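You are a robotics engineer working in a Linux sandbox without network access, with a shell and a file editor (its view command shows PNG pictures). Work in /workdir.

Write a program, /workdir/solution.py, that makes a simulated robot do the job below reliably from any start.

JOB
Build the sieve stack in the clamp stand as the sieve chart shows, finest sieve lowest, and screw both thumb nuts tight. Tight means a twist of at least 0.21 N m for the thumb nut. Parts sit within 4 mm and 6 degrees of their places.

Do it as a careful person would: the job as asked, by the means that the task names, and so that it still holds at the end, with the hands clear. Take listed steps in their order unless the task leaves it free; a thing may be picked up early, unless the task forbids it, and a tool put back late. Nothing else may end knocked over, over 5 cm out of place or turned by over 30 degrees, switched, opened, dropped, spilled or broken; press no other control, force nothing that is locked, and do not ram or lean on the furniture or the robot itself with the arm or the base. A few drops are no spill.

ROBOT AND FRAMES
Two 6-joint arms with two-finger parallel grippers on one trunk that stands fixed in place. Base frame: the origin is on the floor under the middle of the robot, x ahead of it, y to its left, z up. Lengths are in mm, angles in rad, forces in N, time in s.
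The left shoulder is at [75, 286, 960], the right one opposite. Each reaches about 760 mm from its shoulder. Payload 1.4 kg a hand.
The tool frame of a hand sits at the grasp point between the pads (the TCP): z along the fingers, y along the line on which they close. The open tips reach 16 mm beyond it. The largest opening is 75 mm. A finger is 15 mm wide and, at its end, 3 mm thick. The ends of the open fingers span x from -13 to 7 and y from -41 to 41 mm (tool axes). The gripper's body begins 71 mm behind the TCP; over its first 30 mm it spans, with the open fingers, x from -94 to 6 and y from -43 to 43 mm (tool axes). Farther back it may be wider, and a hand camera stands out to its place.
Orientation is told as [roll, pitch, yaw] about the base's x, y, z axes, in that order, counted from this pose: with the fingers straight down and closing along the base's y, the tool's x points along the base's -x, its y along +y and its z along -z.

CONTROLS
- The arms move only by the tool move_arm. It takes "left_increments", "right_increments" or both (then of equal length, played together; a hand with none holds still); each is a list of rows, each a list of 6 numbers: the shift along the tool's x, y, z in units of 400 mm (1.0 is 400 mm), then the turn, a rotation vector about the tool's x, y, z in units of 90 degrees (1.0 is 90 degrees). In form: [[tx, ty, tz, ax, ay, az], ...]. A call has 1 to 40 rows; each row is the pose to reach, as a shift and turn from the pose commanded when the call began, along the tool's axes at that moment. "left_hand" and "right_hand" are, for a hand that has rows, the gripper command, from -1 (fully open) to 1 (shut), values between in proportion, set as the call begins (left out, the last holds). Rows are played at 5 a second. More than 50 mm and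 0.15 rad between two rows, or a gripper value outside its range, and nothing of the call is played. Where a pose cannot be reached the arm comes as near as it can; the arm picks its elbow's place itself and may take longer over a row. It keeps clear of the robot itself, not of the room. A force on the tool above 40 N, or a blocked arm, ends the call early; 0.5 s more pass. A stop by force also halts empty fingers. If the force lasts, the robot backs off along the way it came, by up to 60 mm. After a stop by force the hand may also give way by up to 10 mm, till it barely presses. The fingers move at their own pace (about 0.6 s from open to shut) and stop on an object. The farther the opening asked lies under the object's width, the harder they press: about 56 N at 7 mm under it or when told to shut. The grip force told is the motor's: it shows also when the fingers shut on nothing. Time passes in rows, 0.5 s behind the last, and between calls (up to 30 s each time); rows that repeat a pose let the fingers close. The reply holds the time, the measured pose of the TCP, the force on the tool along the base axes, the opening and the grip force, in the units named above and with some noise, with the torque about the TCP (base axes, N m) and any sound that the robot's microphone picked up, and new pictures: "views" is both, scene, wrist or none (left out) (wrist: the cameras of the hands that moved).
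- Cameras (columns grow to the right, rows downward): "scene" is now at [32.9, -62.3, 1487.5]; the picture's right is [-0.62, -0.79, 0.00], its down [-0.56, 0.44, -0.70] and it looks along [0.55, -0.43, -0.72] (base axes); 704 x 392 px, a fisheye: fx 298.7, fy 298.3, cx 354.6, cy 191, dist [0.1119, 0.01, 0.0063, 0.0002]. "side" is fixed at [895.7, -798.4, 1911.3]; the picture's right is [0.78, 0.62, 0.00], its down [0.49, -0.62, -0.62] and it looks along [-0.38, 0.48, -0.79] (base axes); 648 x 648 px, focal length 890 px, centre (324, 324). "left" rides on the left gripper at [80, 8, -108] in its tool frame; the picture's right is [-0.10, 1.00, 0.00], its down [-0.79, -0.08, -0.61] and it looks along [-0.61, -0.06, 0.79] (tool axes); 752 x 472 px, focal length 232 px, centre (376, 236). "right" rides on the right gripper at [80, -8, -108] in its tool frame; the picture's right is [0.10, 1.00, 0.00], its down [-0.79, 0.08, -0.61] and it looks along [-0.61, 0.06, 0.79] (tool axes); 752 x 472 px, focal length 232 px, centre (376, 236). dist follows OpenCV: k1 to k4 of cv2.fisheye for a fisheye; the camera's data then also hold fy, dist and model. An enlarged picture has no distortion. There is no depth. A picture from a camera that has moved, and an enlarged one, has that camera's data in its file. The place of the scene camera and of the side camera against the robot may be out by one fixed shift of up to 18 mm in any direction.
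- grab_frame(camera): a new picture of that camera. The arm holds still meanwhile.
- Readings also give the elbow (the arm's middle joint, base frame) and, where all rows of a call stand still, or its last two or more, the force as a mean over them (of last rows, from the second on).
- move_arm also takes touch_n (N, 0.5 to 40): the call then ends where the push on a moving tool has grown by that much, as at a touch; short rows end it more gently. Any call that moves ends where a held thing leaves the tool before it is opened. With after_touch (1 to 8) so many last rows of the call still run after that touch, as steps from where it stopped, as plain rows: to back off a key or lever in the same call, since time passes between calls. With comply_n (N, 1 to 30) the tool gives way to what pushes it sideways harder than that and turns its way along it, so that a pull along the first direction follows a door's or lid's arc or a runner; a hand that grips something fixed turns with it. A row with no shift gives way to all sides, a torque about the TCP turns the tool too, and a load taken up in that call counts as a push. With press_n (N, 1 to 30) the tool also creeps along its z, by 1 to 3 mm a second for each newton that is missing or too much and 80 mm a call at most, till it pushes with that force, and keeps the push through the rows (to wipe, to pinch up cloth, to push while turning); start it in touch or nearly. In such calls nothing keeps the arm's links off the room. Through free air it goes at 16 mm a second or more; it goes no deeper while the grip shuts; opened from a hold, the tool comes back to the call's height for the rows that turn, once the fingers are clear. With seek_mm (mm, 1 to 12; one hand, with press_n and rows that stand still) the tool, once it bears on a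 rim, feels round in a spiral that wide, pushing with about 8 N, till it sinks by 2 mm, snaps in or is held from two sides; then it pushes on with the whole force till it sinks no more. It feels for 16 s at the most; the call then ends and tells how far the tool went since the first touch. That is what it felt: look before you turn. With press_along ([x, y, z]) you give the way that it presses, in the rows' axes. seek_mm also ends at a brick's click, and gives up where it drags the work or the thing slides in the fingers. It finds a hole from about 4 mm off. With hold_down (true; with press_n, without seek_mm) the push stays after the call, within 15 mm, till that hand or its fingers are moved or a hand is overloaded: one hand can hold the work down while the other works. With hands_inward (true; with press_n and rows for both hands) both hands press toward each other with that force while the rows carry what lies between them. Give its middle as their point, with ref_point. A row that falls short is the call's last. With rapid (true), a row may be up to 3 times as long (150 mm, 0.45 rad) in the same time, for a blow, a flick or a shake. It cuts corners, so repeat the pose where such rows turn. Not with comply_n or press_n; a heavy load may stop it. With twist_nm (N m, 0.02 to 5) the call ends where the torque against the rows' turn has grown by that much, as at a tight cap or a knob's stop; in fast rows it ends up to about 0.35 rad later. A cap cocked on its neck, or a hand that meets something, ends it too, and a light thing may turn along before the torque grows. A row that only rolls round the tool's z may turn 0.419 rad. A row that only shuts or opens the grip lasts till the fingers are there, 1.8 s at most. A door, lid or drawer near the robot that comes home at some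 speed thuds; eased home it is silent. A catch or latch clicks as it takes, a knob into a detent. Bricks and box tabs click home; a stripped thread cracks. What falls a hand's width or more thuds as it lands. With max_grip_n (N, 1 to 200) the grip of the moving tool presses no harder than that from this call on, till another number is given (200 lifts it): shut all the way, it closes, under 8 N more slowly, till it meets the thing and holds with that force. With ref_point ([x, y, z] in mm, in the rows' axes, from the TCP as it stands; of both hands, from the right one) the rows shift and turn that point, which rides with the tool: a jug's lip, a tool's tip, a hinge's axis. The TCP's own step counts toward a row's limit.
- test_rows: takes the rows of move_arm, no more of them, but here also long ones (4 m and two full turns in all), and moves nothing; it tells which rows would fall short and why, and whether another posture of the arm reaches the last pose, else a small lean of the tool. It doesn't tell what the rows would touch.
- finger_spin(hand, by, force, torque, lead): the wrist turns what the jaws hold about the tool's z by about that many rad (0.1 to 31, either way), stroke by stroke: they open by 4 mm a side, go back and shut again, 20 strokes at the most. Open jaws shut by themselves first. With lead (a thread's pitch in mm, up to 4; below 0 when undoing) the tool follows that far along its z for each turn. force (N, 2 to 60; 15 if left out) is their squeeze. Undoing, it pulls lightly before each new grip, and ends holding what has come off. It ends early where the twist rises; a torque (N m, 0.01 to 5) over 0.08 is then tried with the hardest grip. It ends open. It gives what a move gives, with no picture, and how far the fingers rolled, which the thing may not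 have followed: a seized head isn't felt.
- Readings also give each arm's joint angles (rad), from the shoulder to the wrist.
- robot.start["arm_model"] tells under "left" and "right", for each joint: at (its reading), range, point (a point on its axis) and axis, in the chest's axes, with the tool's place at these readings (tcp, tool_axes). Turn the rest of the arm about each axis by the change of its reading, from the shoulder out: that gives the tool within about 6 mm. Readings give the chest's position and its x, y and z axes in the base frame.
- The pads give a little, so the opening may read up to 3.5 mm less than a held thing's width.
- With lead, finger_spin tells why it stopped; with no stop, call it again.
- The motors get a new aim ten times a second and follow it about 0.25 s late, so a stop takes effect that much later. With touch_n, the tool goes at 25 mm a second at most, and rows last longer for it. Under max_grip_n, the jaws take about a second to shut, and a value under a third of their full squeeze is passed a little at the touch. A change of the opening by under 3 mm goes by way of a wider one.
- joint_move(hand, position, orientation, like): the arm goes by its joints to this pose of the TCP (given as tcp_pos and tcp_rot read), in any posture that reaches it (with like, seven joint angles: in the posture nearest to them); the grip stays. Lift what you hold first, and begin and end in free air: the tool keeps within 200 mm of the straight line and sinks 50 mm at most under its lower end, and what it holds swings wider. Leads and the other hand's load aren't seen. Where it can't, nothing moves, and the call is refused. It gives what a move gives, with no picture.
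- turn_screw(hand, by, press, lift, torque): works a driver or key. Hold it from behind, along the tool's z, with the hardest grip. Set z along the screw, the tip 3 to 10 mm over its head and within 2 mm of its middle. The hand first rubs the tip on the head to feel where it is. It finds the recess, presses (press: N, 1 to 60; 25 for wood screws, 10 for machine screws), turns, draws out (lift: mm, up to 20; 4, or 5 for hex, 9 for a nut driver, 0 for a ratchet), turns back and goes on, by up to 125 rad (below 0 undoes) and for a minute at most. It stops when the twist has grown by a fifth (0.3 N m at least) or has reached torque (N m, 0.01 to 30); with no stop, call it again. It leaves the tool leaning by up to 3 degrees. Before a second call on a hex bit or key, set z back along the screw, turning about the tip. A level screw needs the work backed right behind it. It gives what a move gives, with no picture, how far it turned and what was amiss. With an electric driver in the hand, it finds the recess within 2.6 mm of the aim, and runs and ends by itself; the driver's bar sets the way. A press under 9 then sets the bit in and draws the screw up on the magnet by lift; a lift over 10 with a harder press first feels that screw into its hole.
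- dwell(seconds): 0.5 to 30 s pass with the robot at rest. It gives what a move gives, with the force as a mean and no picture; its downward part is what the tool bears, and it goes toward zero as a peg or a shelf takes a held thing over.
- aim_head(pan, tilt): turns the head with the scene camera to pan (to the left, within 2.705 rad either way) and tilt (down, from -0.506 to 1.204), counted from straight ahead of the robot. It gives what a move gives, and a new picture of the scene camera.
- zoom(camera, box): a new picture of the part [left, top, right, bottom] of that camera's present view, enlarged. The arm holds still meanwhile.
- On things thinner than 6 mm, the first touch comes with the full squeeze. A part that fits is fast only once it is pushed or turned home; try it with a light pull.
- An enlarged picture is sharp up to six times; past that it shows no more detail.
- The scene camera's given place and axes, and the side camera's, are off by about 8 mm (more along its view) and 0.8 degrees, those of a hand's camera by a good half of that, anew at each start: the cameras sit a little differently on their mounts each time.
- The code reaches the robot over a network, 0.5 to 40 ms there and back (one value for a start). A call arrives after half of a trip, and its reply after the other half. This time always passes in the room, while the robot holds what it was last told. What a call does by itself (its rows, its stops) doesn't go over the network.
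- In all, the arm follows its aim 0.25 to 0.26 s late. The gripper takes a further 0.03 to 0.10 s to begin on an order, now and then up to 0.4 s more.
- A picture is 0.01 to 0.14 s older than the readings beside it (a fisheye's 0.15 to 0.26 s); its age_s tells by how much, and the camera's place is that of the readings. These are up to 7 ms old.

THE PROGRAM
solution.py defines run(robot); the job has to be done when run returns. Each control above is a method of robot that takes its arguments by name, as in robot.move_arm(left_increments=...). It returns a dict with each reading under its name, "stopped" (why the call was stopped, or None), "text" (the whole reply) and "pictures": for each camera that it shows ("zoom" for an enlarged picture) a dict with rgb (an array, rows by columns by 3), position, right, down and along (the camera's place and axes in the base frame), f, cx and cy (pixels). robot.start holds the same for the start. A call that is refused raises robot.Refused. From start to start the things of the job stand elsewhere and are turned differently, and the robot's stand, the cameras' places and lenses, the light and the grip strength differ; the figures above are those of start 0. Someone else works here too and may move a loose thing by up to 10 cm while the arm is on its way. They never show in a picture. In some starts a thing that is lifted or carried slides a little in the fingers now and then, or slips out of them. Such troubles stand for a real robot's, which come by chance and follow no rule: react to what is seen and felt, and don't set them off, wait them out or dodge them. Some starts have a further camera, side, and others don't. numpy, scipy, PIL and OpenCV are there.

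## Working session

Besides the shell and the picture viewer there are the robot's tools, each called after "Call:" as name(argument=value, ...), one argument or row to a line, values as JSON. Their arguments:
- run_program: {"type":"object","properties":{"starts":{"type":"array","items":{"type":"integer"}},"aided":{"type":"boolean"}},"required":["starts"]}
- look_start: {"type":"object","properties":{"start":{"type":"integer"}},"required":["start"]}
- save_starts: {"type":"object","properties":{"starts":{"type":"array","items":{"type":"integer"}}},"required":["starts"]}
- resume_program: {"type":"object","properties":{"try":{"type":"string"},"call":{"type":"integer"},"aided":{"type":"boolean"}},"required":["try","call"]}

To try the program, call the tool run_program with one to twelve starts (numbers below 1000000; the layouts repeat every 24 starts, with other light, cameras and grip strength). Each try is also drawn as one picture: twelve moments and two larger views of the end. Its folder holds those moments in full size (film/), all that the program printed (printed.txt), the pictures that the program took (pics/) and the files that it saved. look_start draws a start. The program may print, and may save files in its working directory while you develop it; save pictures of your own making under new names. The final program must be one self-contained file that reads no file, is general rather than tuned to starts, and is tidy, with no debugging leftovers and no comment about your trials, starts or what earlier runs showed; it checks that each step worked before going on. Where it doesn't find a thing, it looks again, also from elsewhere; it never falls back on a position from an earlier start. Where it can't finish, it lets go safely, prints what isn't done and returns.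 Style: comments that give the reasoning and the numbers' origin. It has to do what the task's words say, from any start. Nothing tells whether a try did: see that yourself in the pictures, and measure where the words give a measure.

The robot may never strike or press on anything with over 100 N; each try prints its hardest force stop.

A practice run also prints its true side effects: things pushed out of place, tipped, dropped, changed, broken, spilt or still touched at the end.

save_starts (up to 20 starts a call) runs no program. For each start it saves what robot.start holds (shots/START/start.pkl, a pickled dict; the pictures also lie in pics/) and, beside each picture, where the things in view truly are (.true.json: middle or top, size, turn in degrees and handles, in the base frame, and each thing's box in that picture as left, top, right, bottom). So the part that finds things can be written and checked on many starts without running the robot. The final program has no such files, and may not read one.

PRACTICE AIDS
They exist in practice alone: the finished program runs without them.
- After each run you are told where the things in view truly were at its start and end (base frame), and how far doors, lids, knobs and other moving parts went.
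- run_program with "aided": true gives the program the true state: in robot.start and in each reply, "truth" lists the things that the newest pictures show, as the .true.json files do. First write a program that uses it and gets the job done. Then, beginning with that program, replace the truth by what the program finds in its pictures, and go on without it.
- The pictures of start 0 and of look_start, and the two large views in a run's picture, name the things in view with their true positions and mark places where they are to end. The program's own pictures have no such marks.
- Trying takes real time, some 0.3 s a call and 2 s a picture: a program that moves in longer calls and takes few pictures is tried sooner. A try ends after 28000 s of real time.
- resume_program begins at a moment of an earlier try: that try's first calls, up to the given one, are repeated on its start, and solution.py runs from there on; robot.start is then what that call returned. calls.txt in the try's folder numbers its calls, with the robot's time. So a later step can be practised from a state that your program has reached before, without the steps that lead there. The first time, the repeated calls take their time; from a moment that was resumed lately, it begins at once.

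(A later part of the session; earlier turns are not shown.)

```bash
cd /workdir && cat src/e_arm.py src/f_plan.py
```

```text
# ---------------------------------------------------------------------------
# The arms: reach, clearance, moves and the hand's camera.
# ---------------------------------------------------------------------------

# Link lengths from robot.start["arm_model"]: the first joint's place, then the
# offset to the shoulder, upper arm, cranked forearm, wrist, hand, and the TCP
# beside the hand's axis.
ARM_BASE = np.array([60.0, 300.0, 960.0])
SHOULDER, UPPER_ARM, FOREARM, CRANK = 20.0, 264.0, np.hypot(245, 60), np.arctan2(60, 245)
WRIST, HAND, TCP_ASIDE = 73.95, 166.4, 44.0
# The joints' ranges, less 0.03 for the lead of the commands. The elbow
# always stays a little bent, and open enough for the wrist to pass the shoulder.
LOWEST = np.array([-2.5, -1.53, CRANK + 0.15, -1.536, -1.536, -2.06])
HIGHEST = np.array([2.5, 2.06, 2.9, 1.536, 1.536, 2.06])
# Friction holds each joint this far behind its command, whichever way it goes.
STICKING = np.array([0.001, 0.0055, 0.0015, 0.013, 0.009, 0.009])
WIDEST = 75.0
# Posts (x, y, top, radius) that cover the trunk's beam and the arms' feet on it.
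TRUNK = np.array([(0, y, 850, 158) for y in range(-360, 361, 60)] + [(60, y, 1020, 52) for y in (-300, 300)])


def posture(base, pose):
    """The six joint angles for a pose, and how many mm more the arm could stretch."""
    position, axes = pose
    wrist = position - HAND * axes[:, 2] - TCP_ASIDE * axes[:, 0] - base
    out = unit(flat(wrist))
    across = np.cross(Z, out)
    link = unit(axes[:, 2] - (axes[:, 2] @ across) * across)
    x, z = (wrist - WRIST * link) @ out - SHOULDER, (wrist - WRIST * link)[2]
    bend = np.arccos(np.clip((x * x + z * z - UPPER_ARM ** 2 - FOREARM ** 2) / (2 * UPPER_ARM * FOREARM), -1, 1))
    lift = np.arctan2(x, z) - np.arctan2(FOREARM * np.sin(bend), UPPER_ARM + FOREARM * np.cos(bend))
    unrolled = np.cross(across, link)
    joints = [bearing(out), lift, bend + CRANK, wrap(np.arctan2(link @ out, link[2]) - lift - bend - CRANK),
              np.arcsin(np.clip(axes[:, 2] @ across, -1, 1)),
              np.arctan2(np.cross(unrolled, axes[:, 0]) @ axes[:, 2], unrolled @ axes[:, 0])]
    return np.array(joints), UPPER_ARM + FOREARM - np.hypot(x, z)


def links(base, joints):
    """For six joint angles: the places of the elbow and of both wrist joints, and the hand's pose."""
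    swing, lift, elbow, pitch, sideways, roll = joints
    out, across = ahead(swing), ahead(swing + 90 * DEG)
    ways = np.array([np.sin(a) * out + np.cos(a) * Z for a in (lift, lift + elbow - CRANK, lift + elbow + pitch)])
    places = base + SHOULDER * out + np.cumsum(ways * [[UPPER_ARM], [FOREARM], [WRIST]], 0)
    unrolled, along = np.cross(across, ways[2]), np.cos(sideways) * ways[2] + np.sin(sideways) * across
    axes = turn(along * roll) @ np.c_[unrolled, np.cross(along, unrolled), along]
    return places, (places[2] + axes @ (TCP_ASIDE, 0, HAND), axes)


def reach_margin(base, pose):
    """How far, in mm, a pose lies inside the arm's range; 0.01 rad count as 1 mm, at the elbow as 2.5."""
    joints, stretch = posture(base, pose)
    return min(stretch, *100 * np.delete(joints - LOWEST, 2), *(100, 100, 250, 100, 100, 100) * (HIGHEST - joints))


@functools.cache
def hand_balls(side, gap):
    """Balls (x, y, z, radius) in the tool frame that cover the hand; the camera comes first."""
    balls = [(92, 9 * side, -122, 15)] + [(x, side * x / 10, -126, 8) for x in range(0, 80, 12)]
    balls += [(x, y, -86, 15) for x in (-79, -55, -33, -9) for y in (-28, 0, 28)]
    balls += [(-TCP_ASIDE, 0, -130, 42)]
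    backs, depths, thicknesses = np.array(FINGER[4:0:-1]).T
    for z in range(-65, 17, 9):
        back, thick = np.interp(z, depths, backs), np.interp(z, depths, thicknesses)
        balls += [(x, s * (gap / 2 + y), z, 0.5) for x in np.linspace(back, 7, int(2.7 - back / 10))
                  for y in (0, thick) for s in (-1, 1)]
    return np.array(balls)


def motor_balls(joints):
    """Balls in the tool frame that cover the motor on the back of
    the wrist, which is 56 mm square and ends 100 mm from its axis."""
    centres = np.array(list(itertools.product((-45, -65, -85), (-14, 14), (-14, 14))))
    centres = centres @ turn(-X * joints[4]) @ turn(Z * joints[5]) - (TCP_ASIDE, 0, HAND)
    return np.c_[centres, np.full(len(centres), 18)]


def posts_of(parts):
    """Upright cylinders (x, y, top, radius) that cover these parts."""
    return np.array([(*(p.pose[0] + p.pose[1] @ (x, y, top)), radius)
                     for p in parts for x, y, radius, top in p.shape.posts]).reshape(-1, 4)


def between(a, b, step=20.0, angle=0.1):
    """Evenly spaced poses after a, up to b."""
    rotation = turn_vector(b[1] @ a[1].T)
    n = int(max(norm(b[0] - a[0]) / step, norm(rotation) / angle)) + 1
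    return [(a[0] + (b[0] - a[0]) * k / n, turn(rotation * k / n) @ a[1]) for k in range(1, n + 1)]


def moved(pose, shift):
    return pose[0] + shift, pose[1]


def heading(axes):
    """The yaw of a hand."""
    return bearing(np.cross(axes[:, 1], Z))


class Arm:
    """One arm with its hand and camera. Poses are in the frame in which the parts were
    found; the readings differ from it by offset and skew, which the camera keeps up to date."""

    def __init__(self, robot, name):
        self.robot, self.name = robot, name
        self.side = 1 if name == "left" else -1
        self.base = ARM_BASE * (1, self.side, 1)
        self.offset, self.skew = np.zeros(3), LEVEL
        self.sag = np.zeros(6)  # how far weight holds each joint off its command
        self.mount, self.calibrated = (np.zeros(3), LEVEL), False
        self.held = self.hold = None  # the part in the hand, and its pose in the tool frame
        self.taken_at = None  # where that part stood, and the offset and skew there
        self.free_height = 0.0  # the hand must rise to this before it may go anywhere else
        self.read(robot.start)
        self.aim = self.reading
        self.camera = View.of(robot.start["pictures"][name], inverse(self.reading))

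    def read(self, reply):
        self.reading = (np.array(reply[self.name + "_tcp_pos"], float),
                        Rotation.from_euler("xyz", reply[self.name + "_tcp_rot"]).as_matrix() @ FINGERS_DOWN)
        self.gap = reply[self.name + "_finger_gap"]
        self.torque = reply[self.name + "_wrist_torque"][2]

    @property
    def pose(self):
        return self.reading[0] - self.offset, self.skew @ self.reading[1]

    def as_read(self, pose):
        return pose[0] + self.offset, self.skew.T @ pose[1]

    def joints(self, pose):
        return np.clip(posture(self.base, self.as_read(pose))[0], LOWEST, HIGHEST)

    def reach(self, poses):
        return min(reach_margin(self.base, self.as_read(pose)) for pose in poses)

    def clearances(self, poses, gap, posts, bench, load=None):
        """For each pose, how far the arm and its load (shape, hold) stay from the posts
        and the trunk, and the camera, which hangs under a tilted hand, from the bench."""
        posts = np.r_[posts, TRUNK - (*self.offset, 0)]
        balls = hand_balls(self.side, round(gap))
        if load:
            rim = [(*compose(load[1], (x * X + y * Y + radius * ahead(a), LEVEL))[0], 2)
                   for x, y, radius, _ in load[0].posts for a in np.arange(0, 2 * np.pi, 8 / radius)]
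            balls = np.r_[balls, rim]
        found = []
        for pose in poses:
            joints = self.joints(pose)
            hand = np.r_[balls, motor_balls(joints)]
            elbow, *wrist = links(self.base - self.offset, joints)[0]
            at = np.r_[pose[0] + hand[:, :3] @ pose[1].T, wrist, np.linspace(wrist[0], elbow, 5)[1:3]]
            radii = np.r_[hand[:, 3], [52] * 4]  # wrist and forearm are up to 90 mm thick
            aside = norm(at[:, None, :2] - posts[:, :2]) - posts[:, 3]
            over = at[:, None, 2] - posts[:, 2]
            apart = np.where((aside > 0) & (over > 0), np.hypot(aside, over), np.maximum(aside, over))
            found.append((apart - radii[:, None]).min(initial=at[0, 2] - radii[0] - bench))
        return np.array(found)

    def play(self, aims, opening=None, **options):
        """Command these poses, one a row."""
        if opening is not None:
            options[self.name + "_hand"] = 1 - 2 * opening / WIDEST
        aims = [aim for a, b in itertools.pairwise([self.aim, *aims]) for aim in between(a, b, 48, 0.145)]
        for first in range(0, len(aims), 40):
            steps = [compose(inverse(self.aim), aim) for aim in aims[first:first + 40]]
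            options[self.name + "_increments"] = [np.r_[shift / 400, turn_vector(axes) / (90 * DEG)].tolist()
                                                  for shift, axes in steps]
            reply = self.robot.move_arm(**options)
            self.read(reply)
            short = any("out of reach" in key for key in reply)
            # After a stop the robot takes the pose that it got to as its command.
            self.aim = self.reading if reply["stopped"] or short else aims[first + len(steps) - 1]
            if "left the tool" in (reply["stopped"] or ""):
                self.held = None
                raise Slipped(f"the {self.name} hand has lost its hold")
            if reply["stopped"]:
                raise Trouble(f"the {self.name} arm was stopped ({reply['stopped']})")

    def move(self, *poses, step=12.0):
        """Go through these poses in straight lines, step mm a row. Left alone, friction and weight would
        put the hand up to 10 mm off, so each joint's command leads by what they take from it."""
        path = [self.pose]
        for pose in poses:
            path += between(path[-1], pose, step)
        joints = np.array([self.joints(pose) for pose in path])
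        commands = joints[1:] + self.sag + STICKING * np.tanh(np.diff(joints, axis=0) / 0.0015)
        aims = [links(self.base, command)[1] for command in commands]
        self.play(aims + aims[-1:])
        # The sag is learnt in small steps, so that a hand that meets something does not come to press on it.
        behind = np.clip(joints[-1] - self.joints(self.pose), -0.006, 0.006)
        self.sag = np.clip(self.sag + 0.4 * behind, -0.025, 0.025)
        if norm(self.pose[0] - poses[-1][0]) > 25:
            raise Trouble(f"the {self.name} arm falls short")

    def set_opening(self, opening):
        self.play([self.aim] * 3, opening, max_grip_n=200)

    def holding(self):
        """Whether the fingers' opening still tells of the load."""
        if self.held:
            low, high = GRIPS[self.held.shape][2]
            self.held = self.held if low < self.gap < high else None
        return self.held is not None

    def settle(self, goal, aside=1.0, up=2.0, tries=4):
        """Bring the hand within these distances of goal; each move scatters by about 0.6 mm."""
        for _ in range(tries):
            lack = goal[0] - self.pose[0]
            if norm(lack[:2]) < aside and abs(lack[2]) < up and norm(turn_vector(goal[1] @ self.pose[1].T)) < 1.2 * DEG:
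                break
            self.move(goal)

    def rise(self):
        self.settle(moved(self.pose, max(0, self.free_height - self.pose[0][2]) * Z), 5, 6, 2)

    def lower(self, goal):
        """Sink to goal in steps of 6 mm. Where the hand stays 6 mm
        behind, it presses with about 4 N; it then eases off and stops."""
        for pose in between(moved(goal, (self.pose[0] - goal[0]) * Z), goal, 6):
            self.move(pose)
            if (self.pose[0] - pose[0])[2] > 6:
                return self.move(self.pose)

    def route(self, goal, posts, bench):
        """Poses that lead to goal: straight if that is free, else drawn back or lifted on the way."""
        start = self.pose
        load = self.held and (self.held.shape, self.hold)

        high = max(start[0][2], goal[0][2])
        middle = between(start, goal, norm(goal[0] - start[0]) * 0.6 + 1e-6, 9)[0]
        routes = [[goal], [moved(start, (high - start[0][2]) * Z), moved(goal, (high - goal[0][2]) * Z), goal]]
        for back, up, home in itertools.product((0, 50, 100, 150, 200, -50), (0, 40, 80), (self.base, -1e4 * X)):
            a, b, c = (moved(pose, up * Z + back * unit(flat(home - pose[0]))) for pose in (start, middle, goal))
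            routes += [[b, goal], [a, goal], [c, goal], [a, c, goal]]
        # 25 mm of room are wanted, less only near an end that has less itself.
        at_ends = self.clearances([start, goal], self.gap, posts, bench, load)
        best, most = None, -np.inf
        for route in routes:
            poses = [p for a, b in itertools.pairwise([start, *route]) for p in between(a, b, 15)]
            if self.reach(poses) > min(3, self.reach([start, goal]) - 1):
                room = self.clearances(poses, self.gap, posts, bench, load)
                distances = norm(np.array([[position - start[0], position - goal[0]] for position, _ in poses]))
                spare = (room - (at_ends - 3 + 0.15 * distances).min(1, initial=25)).min()
                if spare > most and room.min() > min(6, at_ends.min() - 4):
                    best, most = route, spare
                if most > 0:
                    break
        if best is None or self.reach([goal]) < 0:
            raise Trouble(f"the {self.name} arm has no free way")
        return best

    def outline(self, shape, pose):
        """Points on the edges that a shape would show to the camera."""
        return pose[0] + shape.edges(pose, self.camera_pose()[0])[0] @ pose[1].T

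    def view(self, points, margin):
        """An enlarged picture that shows these points, as far as the camera can, with margin mm around them."""
        to_camera = compose(self.mount, inverse(self.pose))
        points = to_camera[0] + points @ to_camera[1].T
        points = points[self.camera.shows(self.camera.pixels(points))]
        if not len(points):
            raise Trouble(f"the {self.name} hand's camera looks past its work")
        pixels = self.camera.pixels(points)
        size = np.array(self.camera.rgb.shape[1::-1])
        border = margin * self.camera.f / ((points - self.camera.eye) @ self.camera.axes[:, 2:])
        low, high = np.maximum((pixels - border).min(0), 0), np.minimum((pixels + border).max(0), size)
        half = size / 2 * np.clip(((high - low) / size).max(), 1 / 6, 0.98)
        middle = np.clip((low + high) / 2, half + 1, size - half - 1)
        box = np.r_[middle - half, middle + half].round().astype(int).tolist()
        picture = self.robot.zoom(camera=self.name, box=box)["pictures"]["zoom"]
        view = View.of(picture)
        # The picture's own camera pose is the freshest reading of the arm.
        self.reading = compose((view.eye, view.axes), inverse((self.camera.eye, self.camera.axes)))
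        view.eye, view.axes = self.camera_pose()
        return view

    def camera_pose(self):
        return compose(compose(self.pose, inverse(self.mount)), (self.camera.eye, self.camera.axes))

    def calibrate_camera(self):
        """The camera sits up to 15 mm from where it is told; the open fingertips show where.
        Where they do not stand out, the hand is turned to put something else behind them."""
        self.set_opening(WIDEST)
        best = 0.6
        for yaw in (0, -30, 60, -90):
            if yaw:
                self.move((self.pose[0], turn(Z * yaw * DEG * self.side) @ self.pose[1]))
            tips = self.pose[0] + np.array([(7, 45, 16), (-18, -45, -12)]) @ self.pose[1].T
            fit = locate(self.view(tips, 20), FINGERTIPS, self.pose, 20, 0.5 * DEG, 0.5 * DEG)
            if fit.support > best:
                self.mount = compose(self.mount, compose(inverse(self.pose), fit.pose))
                best, self.calibrated = fit.support, True
            if best > 0.75:
                break
        if not self.calibrated:
            raise Trouble(f"the {self.name} hand's camera does not make out its fingertips")

    def in_the_way(self):
        """What rides with the hand and hides things from its camera."""
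        load = [(self.held.shape, compose(self.pose, self.hold))] if self.held else []
        return [(gripper(self.gap), self.pose)] + load

    def correct(self, seen, true):
        """Take it that a thing seen at one pose truly has the other: the hand is off by as much."""
        position, axes = compose(compose(true, inverse(seen)), self.pose)
        self.offset, self.skew = self.reading[0] - position, axes @ self.reading[1].T


# ---------------------------------------------------------------------------
# Planning: which arm takes a part, and how the hand is turned at both ends.
# ---------------------------------------------------------------------------

# For each shape: the opening that leaves it free, the one that holds it, the
# range that the opening reads when it is held, and the fingertips' height on it.
# A sieve is held from inside by spreading the fingers: around it they would not
# pass between the rods.
GRIPS = {SIEVE: (15, 42, (26, 40), 8.5), LID: (48, 0, (19, 26), 10.5), BAR: (48, 0, (20, 27), 2.5),
         SLEEVE: (44, 0, (15, 22), 3.5), NUT: (50, 0, (23, 30), 3.5)}

# The top of the stand is in reach of a tilted hand only, but beyond 52 degrees
# the camera under the hand would meet the bench.
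BENCH_TILTS = np.arange(32, 53, 2) * DEG
LEVEL_TILTS = np.arange(72, 91, 2) * DEG
HOVER = 45.0  # this far over a part the fingertips clear it, wherever it truly is
RETREAT = 80.0  # this far back the fingertips are clear of the stand and the bar
LIFT_OUT = 27.0  # takes the fingertips 5 mm over the rim of the sieve that they were in
AMPLE = 14.0  # more ease than this gains nothing


def grip_on(shape, tilt):
    """The hand's pose in the frame of a part that it holds, heading along the part's x.
    The fingertips' lowest corners lie on the part's axis, so the pads bear along its height."""
    axes = hand_axes(0, tilt)
    corner = axes @ (7, 0, 16)
    position = GRIPS[shape][3] * Z - corner
    if shape is SIEVE:
        position[0] = -1.0  # the fingers' edges then meet the rim evenly, ahead and behind
    elif tilt > BENCH_TILTS[-1]:
        position[0] = -22.0  # keeps the bar's near end out of the gripper's body
    return position, axes


def standing(position, yaw):
    return position, turn(Z * yaw)


class Carry:
    """A way to move a part: ease is the room, in mm, that its tightest spot leaves."""

    def __init__(self, ease, arm, tilt, pick_yaw, place_yaw):
        self.ease, self.arm, self.tilt, self.pick_yaw, self.place_yaw = ease, arm, tilt, pick_yaw, place_yaw


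class End:
    """One end of a carry: the part's position, the hand's possible headings (any, if None),
    the stations (back, up) about it that the hand must reach, and the posts around it."""

    def __init__(self, position, yaws, stations, posts):
        self.position, self.yaws, self.stations, self.posts = position, yaws, stations, posts

    def best_yaw(self, arm, shape, tilt, bench):
        """(ease, yaw) of the best heading. 23 mm of reach and 9 mm of clearance
        are ample, and then the heading straight out from the shoulder wins."""
        straight = bearing(self.position - arm.base)
        options = []
        for yaw in straight + np.arange(-70, 71, 7) * DEG if self.yaws is None else self.yaws:
            hand = compose(standing(self.position, yaw), grip_on(shape, tilt))
            poses = [moved(hand, up * Z - back * ahead(yaw)) for back, up in self.stations]
            ease = min(0.7 * (arm.reach(poses) - 3), AMPLE)
            if ease > 0:
                ease = min(ease, 1.6 * arm.clearances(poses, max(GRIPS[shape][:2]) - 6, self.posts, bench).min())
            options.append((ease - 2 * abs(wrap(yaw - straight)), yaw))
        return max(options)


def plan_carry(arms, shape, pick, place, bench, tilts=BENCH_TILTS):
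    """The easiest way from one end to the other. The part stays level, so the tilt is the same at both."""
    carries = []
    for arm, tilt in itertools.product(arms, tilts):
        eases, yaws = zip(*(end.best_yaw(arm, shape, tilt, bench) for end in (pick, place)))
        # Between equals, a moderate tilt and the nearer arm are preferred.
        ease = (min(eases) + 0.1 * max(eases) - 0.2 * abs(tilt - tilts[3]) / DEG
                + 0.005 * arm.side * (pick.position - place.position)[1])
        carries.append(Carry(ease, arm, tilt, *yaws))
    return max(carries, key=lambda carry: carry.ease)
```

```bash
cd /workdir && cat src/g_job.py
```

```text
# ---------------------------------------------------------------------------
# Building the stack.
# ---------------------------------------------------------------------------

# Each part's seat in the stand's frame, in the chart's order.
SEATS = ([(name, (PLATE_TOP + level * PITCH) * Z) for level, name in enumerate(BANDS)]
         + [("lid", LID_SEAT * Z), ("bar", BAR_SEAT * Z)]
         + [(name, x * X + z * Z) for name, z in (("sleeve", SLEEVE_SEAT), ("nut", THREAD_START))
            for x in (-ROD_X, ROD_X)])

# How far over its seat a part is still engaged with what is under it.
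ENGAGED = {SIEVE: SPIGOT, LID: SPIGOT, BAR: ROD_TOP - BAR_SEAT, SLEEVE: ROD_TOP - SLEEVE_SEAT,
           NUT: ROD_TOP - THREAD_START}
PLAY = 0.8  # about this far a fitted part can slide on the one under it


class Job:
    """What is known of the bench, and the steps that fit the parts."""

    def __init__(self, robot):
        self.robot = robot
        self.arms = [Arm(robot, "left"), Arm(robot, "right")]
        self.working = None  # the arm that is not parked
        self.bench = None
        self.stand = None  # its shape grows with each part that is fitted
        self.at_stand = {}  # each arm's offset and skew when it last saw the stand
        self.to_fit = list(SEATS)
        self.fitted = []  # the parts on their seats, with poses in the stand's frame
        self.riders = []  # those of them that count to the stand's shape
        self.loose = []
        self.last_left = None  # a part where it was last brought, in the stand's frame
        self.empty = []  # a place where a hand has just looked for a part in vain
        self.spots = []  # where sieves have stood: places that surely are bench

    # -- getting about --

    def posts(self, without=None):
        return posts_of([p for p in [self.stand, *self.loose] if p and p is not without])

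    def facing(self):
        """The heading that goes in between the rods."""
        return wrap(bearing(self.stand.pose[1][:, 1]), np.pi)

    def travel(self, arm, goal):
        if self.working not in (None, arm):
            self.park(self.working)
        self.working, arm.free_height = arm, 0
        arm.move(*arm.route(goal, self.posts(), self.bench or 0), step=25)

    def park(self, arm):
        """Beside the shoulder, out of the head camera's view and of the other arm's way."""
        pose = np.array([170, 450 * arm.side, 1000]) - arm.offset, hand_axes(54 * DEG * arm.side, 0)
        self.travel(arm, pose)
        self.working = None

    def park_all(self):
        for arm in self.arms:
            self.park(arm)

    def back_out(self):
        """After a step has failed: lift the hand free, and put its load back where it was taken."""
        arm = self.working
        if arm:
            arm.rise()
            if arm.holding():
                pose, arm.offset, arm.skew = arm.taken_at
                self.set_down(arm, pose)

    # -- looking --

    def head_tiles(self, pan):
        """Enlarged pictures of the bench; 130 px of the fisheye are about 350 mm there."""
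        picture = self.robot.aim_head(pan=pan, tilt=0.95)["pictures"]["scene"]
        tiles = []
        for x, y in itertools.product((380, 600), (300, 40, -220, -480)):
            middle = np.clip(fisheye_pixel(picture, np.array([x, y, BENCH_HEIGHTS.mean()])), 66,
                             np.array(picture["rgb"].shape[1::-1]) - 66)
            box = np.r_[middle - 65, middle + 65].astype(int).tolist()
            tiles.append(View.of(self.robot.zoom(camera="scene", box=box)["pictures"]["zoom"]))
        return tiles

    def survey(self):
        """Find the stand and all parts that are not yet fitted, and let each hand find the stand."""
        self.park_all()
        for pan in (-0.12, 0.15, -0.4):
            tiles = self.head_tiles(pan)
            self.bench = self.bench if self.stand else bench_height(tiles)
            for seen in find_parts(tiles, self.bench, ["stand"], []):
                # With its x always to the left, each seat stays the same from look to look.
                self.stand = Part("stand", STAND, standing(seen.pose[0], bearing(seen.pose[1][:, 0]) % np.pi))
            if self.stand:
                break
        else:
            raise Trouble("the stand is not to be seen")
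        self.assemble()
        empty, self.empty = self.empty, []
        self.loose = find_parts(tiles, self.bench, [name for name, _ in self.to_fit], [self.stand, *empty])
        self.spots = self.spots or [p.pose[0] for p in self.loose if p.shape is SIEVE]
        for arm in self.arms:
            if not arm.calibrated:
                arm.calibrate_camera()
            self.meet_stand(arm)
            if self.last_left and not any(map(self.on_stand, self.loose)):
                self.look_where_left(arm)
            if self.missing():
                self.look_from_hand(arm)

    def missing(self):
        return list((Counter(name for name, _ in self.to_fit) - Counter(p.name for p in self.loose)).elements())

    def assemble(self, without=None):
        self.riders = [part for part in self.fitted if part is not without]
        self.stand.shape = STAND
        for part in self.riders:
            self.stand.shape = self.stand.shape.joined(part.shape, part.pose[0], PLAY)

    def meet_stand(self, arm):
        """A look at the whole stand, from so far that no error of the arm matters."""
        arm.offset, arm.skew = np.zeros(3), LEVEL
        poses = [(self.stand.pose[0] - 150 * ahead(yaw) + 150 * Z, hand_axes(yaw, 50 * DEG))
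                 for yaw in self.facing() - arm.side * np.array([0, 20, 40]) * DEG]
        self.travel(arm, max(poses, key=lambda pose: min(arm.reach([pose]), 15)))
        self.sight_stand(arm, 45, angle=9 * DEG)
        self.sight_stand(arm, 10, angle=3 * DEG)

    def look_where_left(self, arm):
        """The part that was brought last may be on the stand. If there
        then is one too many of its kind, the least clear one was a mistake."""
        part = Part(self.last_left.name, self.last_left.shape, compose(self.stand.pose, self.last_left.pose))
        if self.sight_on_stand(arm, part):
            surplus = part.name not in self.missing()
            self.loose.append(part)
            if surplus:
                self.loose.remove(min((p for p in self.loose if p.name == part.name), key=lambda p: p.support))

    def look_from_hand(self, arm):
        """Look for the missing parts from beside the stand, past what may hide them from the head."""
        beside = self.stand.pose[0] + 150 * arm.side * Y
        self.travel(arm, (beside - 130 * X + 160 * Z, hand_axes(0, 10 * DEG)))
        self.sight_stand(arm, 30)
        tiles = [arm.view(beside + [(x, y, 0)], 90) for x, y in itertools.product((-100, 80), (-110, 110))]
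        self.loose += find_parts(tiles, self.bench, self.missing(), [self.stand, *self.loose])

    def hiding(self, arm, part):
        """What may hide a part from the hand's camera."""
        return arm.in_the_way() + [(p.shape, p.pose) for p in [self.stand, *self.loose]
                                   if p is not part and norm(flat(p.pose[0] - part.pose[0])) < 150]

    def sight_part(self, arm, part, reach):
        """Look at a loose part and bring the hand's position and the part's
        into agreement. On the stand it may sit cocked by up to 7 degrees."""
        view = arm.view(arm.outline(part.shape, part.pose), reach + 3)
        tilt = 7 if self.on_stand(part) and part.shape is not BAR else 2
        fit = locate(view, part.shape, part.pose, reach, tilt * DEG, (1 + reach / 8) * DEG * (part.shape is BAR),
                     self.hiding(arm, part))
        if fit.support < chance_support(part.shape):
            self.empty = [Part("nothing", Shape([], 1.0), part.pose)] if reach > 12 else []
            raise Trouble(f"the {part.name} is not where it was seen before")
        # The height and up to 12 mm sideways are the arm's error; more means that the part lies elsewhere.
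        shift = flat(fit.pose[0] - part.pose[0])
        part.pose = standing(part.pose[0] + shift - at_most(shift, 12), bearing(fit.pose[1][:, 0]))
        arm.offset = arm.offset + fit.pose[0] - part.pose[0]

    def sight_stand(self, arm, reach, seat=None, angle=1.5 * DEG):
        """Look at the stand, all of it or the level of one seat. Corrects the hand's
        pose by the stand, notes where its parts have slid to, and returns the picture."""
        stand = self.stand
        points = arm.outline(stand.shape, stand.pose)
        if seat:
            points = points[np.abs(points[:, 2] - seat[0][2] + 10) < 55]
        if arm.held:
            points = np.r_[points, arm.outline(arm.held.shape, compose(arm.pose, arm.hold))]
        view = arm.view(points, reach)
        fit = locate_widening(view, stand.shape, stand.pose, reach, angle, angle, self.hiding(arm, stand))
        if fit.support < chance_support(stand.shape):
            raise Trouble(f"the {arm.name} hand's camera does not find the stand")
        arm.correct(fit.pose, stand.pose)
        view.eye, view.axes = arm.camera_pose()
        self.at_stand[arm] = arm.offset, arm.skew
        if fit.support > SURE:
            for number, part in enumerate(self.riders, len(STAND.bodies)):
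                stand.shape.places[number] += fit.slides[number]
                part.pose = moved(part.pose, fit.slides[number])
        return view

    def sight_load(self, arm, reach, view=None):
        """See how the part lies in the fingers; it may have slid since the last look."""
        part = arm.held
        if not arm.holding():
            raise Trouble(f"the {part.name} is not in the fingers, which read {arm.gap:.0f} mm")
        # Size tells distance, and only a close-up gives the size of a small part well enough.
        if not view or part.shape in (SLEEVE, NUT):
            view = arm.view(arm.outline(part.shape, compose(arm.pose, arm.hold)), reach + 6)
        fit = locate_widening(view, part.shape, compose(arm.pose, arm.hold), reach, reach * DEG,
                              reach / 3 * DEG * (part.shape is BAR),
                              [(gripper(arm.gap), arm.pose), (self.stand.shape, self.stand.pose)])
        if fit.support < chance_support(part.shape):
            raise Trouble(f"the {part.name} does not lie in the fingers as it was taken")
        arm.hold = compose(inverse(arm.pose), fit.pose)

    def sight_fit(self, arm, seat):
        """How far the held part is from its seat: the bar at its worse hole, all else at its axis."""
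        holes = np.outer((-ROD_X, ROD_X) if arm.held.shape is BAR else 0, X)
        self.sight_load(arm, 3, self.sight_stand(arm, 7, seat))
        position, axes = compose(arm.pose, arm.hold)
        return max(position - seat[0] + holes @ (axes - seat[1]).T, key=lambda miss: norm(miss[:2]))

    def sight_on_stand(self, arm, part):
        """Whether a part that was left on the stand is there. It is given the pose in which it is seen."""
        fit = locate(self.sight_stand(arm, 12, part.pose), part.shape, part.pose, 6, 7 * DEG,
                     3 * DEG * (part.shape is BAR), self.hiding(arm, part))
        part.support = fit.support
        if fit.support > chance_support(part.shape):
            part.pose = fit.pose
        return part.pose is fit.pose

    # -- carrying --

    def pick(self, carry, part):
        arm, shape = carry.arm, part.shape
        free, holding, _, _ = GRIPS[shape]
        grip = grip_on(shape, carry.tilt)
        part.pose = standing(part.pose[0], carry.pick_yaw)
        # A level hand comes in along the bar, from beyond its end, and sees it from below.
        level = carry.tilt in LEVEL_TILTS
        approach = -1.8 * ahead(carry.pick_yaw) if level else Z

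        def before(distance):
            return moved(compose(part.pose, grip), distance * approach)

        arm.set_opening(free)
        self.travel(arm, before(HOVER + 10))
        arm.free_height = before(0)[0][2] + HOVER + 10
        if self.on_stand(part):
            self.sight_stand(arm, 20)
        self.sight_part(arm, part, 8 if self.on_stand(part) else 25)
        arm.settle(before(28), 1.5, 4)
        self.sight_part(arm, part, 7)
        arm.move(before(14), before(0))
        # So near, the hand hides and shades the part; the last look is good to 2 mm without this one.
        with contextlib.suppress(Trouble):
            self.sight_part(arm, part, 5)
        arm.settle(before(0), 1.2, 1.2)
        if norm(before(0)[0] - arm.pose[0]) > 5:
            raise Trouble(f"the {arm.name} hand does not get to the {part.name}")
        arm.set_opening(holding)
        self.loose.remove(part)
        arm.held, arm.hold = part, compose(inverse(arm.pose), part.pose)
        arm.taken_at = part.pose, arm.offset, arm.skew
        arm.rise()
        self.sight_load(arm, 6)

    def set_down(self, arm, pose):
        """Stand the load at this pose, by feel, and lift the hand clear of it."""
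        goal = compose(pose, inverse(arm.hold))
        self.travel(arm, moved(goal, HOVER * Z))
        arm.free_height = goal[0][2] + HOVER + 10
        arm.lower(moved(goal, -20 * Z))
        self.release(arm, pose)
        arm.rise()

    def release(self, arm, pose):
        part, arm.held = arm.held, None
        part.pose = pose
        self.loose.append(part)
        self.note_left(part, pose)
        arm.set_opening(GRIPS[part.shape][0])

    def note_left(self, part, pose):
        at = compose(inverse(self.stand.pose), pose)
        self.last_left = Part(part.name, part.shape, at) if at[0][2] > PLATE_TOP / 2 else None

    def bring_over(self, arm, seat, engaged):
        """Hold the part level and 4 mm clear over its seat. The joints' play moves
        it by a mm or so at each step, so the demand eases from look to look."""
        self.sight_fit(arm, seat)
        for tolerance in np.linspace(0.8, 1.6, 8) * (1 if arm.held.shape is NUT else 1.4):
            arm.settle(compose(moved(seat, (engaged + 4) * Z), inverse(arm.hold)), 0.8, 2)
            if norm(self.sight_fit(arm, seat)[:2]) < tolerance:
                return
        raise Trouble(f"the {arm.held.name} does not come to rest over its seat")

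    def lower_onto(self, arm, seat, engaged):
        """Lower the part till it is surely guided and can drop the last bit by itself; pressed
        home it would shift the stack or rock the bar. What the camera judges least well
        is distance, so a part that catches is next tried a little nearer and farther."""
        for farther in np.array([0, -1, 1, -2]) * (1.2 if arm.held.shape is NUT else 2):
            aim = moved(seat, farther * ahead(heading(arm.pose[1])))
            self.bring_over(arm, aim, engaged)
            arm.free_height = arm.pose[0][2] + 8
            arm.lower(compose(moved(aim, engaged / 10 * Z), inverse(arm.hold)))
            miss = self.sight_fit(arm, seat)
            if miss[2] < max(2.5, engaged / 2) and norm(miss[:2]) < 6:
                return
            arm.rise()
        raise Trouble(f"the {arm.held.name} stops {norm(miss):.0f} mm from its seat")

    def set_on_stand(self, carry, position, engaged):
        arm, part = carry.arm, carry.arm.held
        seat = standing(position, carry.place_yaw)

        def over(height, back=0):
            return compose(moved(seat, height * Z - back * ahead(self.facing())), inverse(arm.hold))

        # A level hand's camera looks upward, and sees enough of the stand to find it
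        # only from below the seat. It then keeps it in sight in short stages.
        level = carry.tilt in LEVEL_TILTS
        arm.offset, arm.skew = self.at_stand[arm]
        self.travel(arm, over(-25, 80) if level else over(engaged + 22, 70))
        self.sight_load(arm, 5, self.sight_stand(arm, 20, angle=2 * DEG))
        for height, back in ((-10, 70), (engaged - 15, 60), (engaged + 8, 35)) if level else ():
            arm.settle(over(height, back), 4, 4)
            self.sight_stand(arm, 10)
        arm.settle(over(engaged + 13, 35 if level else 65), 6, 4)
        arm.move(over(engaged + 12))
        arm.free_height = over(engaged + 12)[0][2]
        self.note_left(part, seat)
        try:
            self.lower_onto(arm, seat, engaged)
            self.release(arm, seat)
        finally:
            self.withdraw(arm, part.shape)

    def withdraw(self, arm, shape):
        """Leave the stand straight backward, which is free even if the stand has been pushed."""
        if arm.holding():
            arm.rise()
        elif shape is SIEVE:
            # Tilting on by 4 degrees wins back the reach that rising costs.
            arm.settle((arm.pose[0] + LIFT_OUT * Z, arm.pose[1] @ turn(-4 * DEG * Y)), 4, 4)
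        arm.move(moved(arm.pose, 6 * Z), moved(arm.pose, 6 * Z - RETREAT * ahead(heading(arm.pose[1]))))
        arm.free_height = 0

    # -- choosing the way --

    def fit_next(self):
        name, at = self.to_fit[0]
        position = compose(self.stand.pose, (at, LEVEL))[0]
        if SHAPES[name] in (SIEVE, LID) and self.fitted:
            # The play in the sieve below is used to bring the stack back to the stand's axis.
            aside = flat(self.stand.pose[1] @ self.fitted[-1].pose[0])
            position = position + aside - at_most(aside, PLAY)
        candidates = [p for p in self.loose if p.name == name]
        if not candidates:
            raise Trouble(f"the {name} is not to be seen")
        # One that is left on the stand must be put right before another of its kind comes.
        candidates = [p for p in candidates if self.on_stand(p)] or candidates
        part = candidates[0]
        if not self.sits(part, position):
            carry, part = (self.carry_for_bar if name == "bar" else self.carry_for)(candidates, position)
            self.pick(carry, part)
            self.set_on_stand(carry, position, ENGAGED[part.shape])
            if not (self.sight_on_stand(carry.arm, part) and self.sits(part, position)):
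                raise Trouble(f"the {name} does not sit on its seat")
        self.loose.remove(part)
        seen = compose(inverse(self.stand.pose), part.pose)[0]
        self.fitted.append(Part(name, part.shape, (at + at_most(flat(seen - at), 2.5), LEVEL)))
        self.last_left = None
        self.to_fit.pop(0)
        self.assemble()

    def sits(self, part, position):
        """A part that has missed its rim or rod stands at least 3 mm too high, leans
        by 6 degrees or lies over 10 mm aside; a bar may also lie across the rods' line."""
        miss = part.pose[0] - position
        across = part.shape is BAR and abs(part.pose[1][:, 0] @ self.stand.pose[1][:, 1]) > 0.1
        return abs(miss[2]) < 2.2 and norm(miss) < 7 and lean(part.pose[1]) < 5 * DEG and not across

    def on_stand(self, part):
        return part.pose[0][2] > self.bench + PLATE_TOP / 2

    def end_at(self, part, position=None):
        """Where a part is taken, or another position for it. The hand's camera
        is not on the rods there, so they are given 8 mm more room."""
        along, posts = bearing(part.pose[1][:, 0]), self.posts(part)
        if not self.on_stand(part):
            posts[posts[:, 3] < 5, 3] += 8
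        return End(part.pose[0] if position is None else position,
                   (along, along + np.pi) if part.shape is BAR else None, ((0, 0), (0, 28), (0, HOVER + 10)), posts)

    def carry_for(self, candidates, position):
        """The easiest carry to a seat, and its part. Where no arm reaches both, the
        part is first stood on a free spot from which the other arm can take it."""
        shape = candidates[0].shape
        yaws = self.facing() + np.arange(-24, 25, 4) * DEG if shape in (SIEVE, LID) else None
        posts, high = self.posts(), ENGAGED[shape] + 13
        under = (norm(posts[:, :2] - position[:2]) < posts[:, 3] + 30) & (posts[:, 3] > 5)
        seat = End(position, yaws, ((0, -2), (0, high), (RETREAT, high)), posts[~under])
        direct, part = max(((plan_carry(self.arms, shape, self.end_at(p), seat, self.bench), p) for p in candidates),
                           key=lambda option: option[0].ease)
        relays = []
        for spot in self.spots if direct.ease < 5 else ():
            if all(norm(spot - p.pose[0]) > 80 for p in [self.stand, *self.loose]):
                stop = self.end_at(part, spot)
                legs = [plan_carry(self.arms, shape, *ends, self.bench)
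                        for ends in ((self.end_at(part), stop), (stop, seat))]
                relays.append((min(leg.ease for leg in legs), spot, legs))
        ease, spot, legs = max(relays, key=lambda relay: relay[0], default=(-np.inf, None, None))
        if ease < direct.ease + 2:
            return direct, part
        self.pick(legs[0], part)
        self.set_down(legs[0].arm, standing(spot, legs[0].place_yaw))
        return legs[1], part

    def carry_for_bar(self, candidates, position):
        """Only a nearly level hand can hold the bar along the rods' line over their tips, and
        such a hand cannot reach down to the bench. So the bar is first laid on the lid's knob,
        across the rods' line. Returns the carry from there onto the rods."""
        bar, = candidates
        posts, facing = self.posts(bar), self.facing()
        stations = (0, ENGAGED[BAR] + 15), (0, 10), (RETREAT, 10)

        def onto_rods(*yaws):
            rods = End(position, (facing - 90 * DEG, facing + 90 * DEG), stations, posts)
            return plan_carry(self.arms, BAR, End(position, yaws, stations, posts), rods, self.bench, LEVEL_TILTS)

        def onto_knob(yaw):
            return plan_carry(self.arms, BAR, self.end_at(bar), End(position, [yaw], stations[1:], posts), self.bench)

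        if self.on_stand(bar):
            return onto_rods(*self.end_at(bar).yaws), bar
        lay, thread = max(((onto_knob(yaw), onto_rods(yaw)) for yaw in facing + np.arange(-40, 41, 10) * DEG),
                          key=lambda pair: min(carry.ease for carry in pair))
        self.pick(lay, bar)
        self.set_on_stand(lay, position, 0)
        return thread, bar
```

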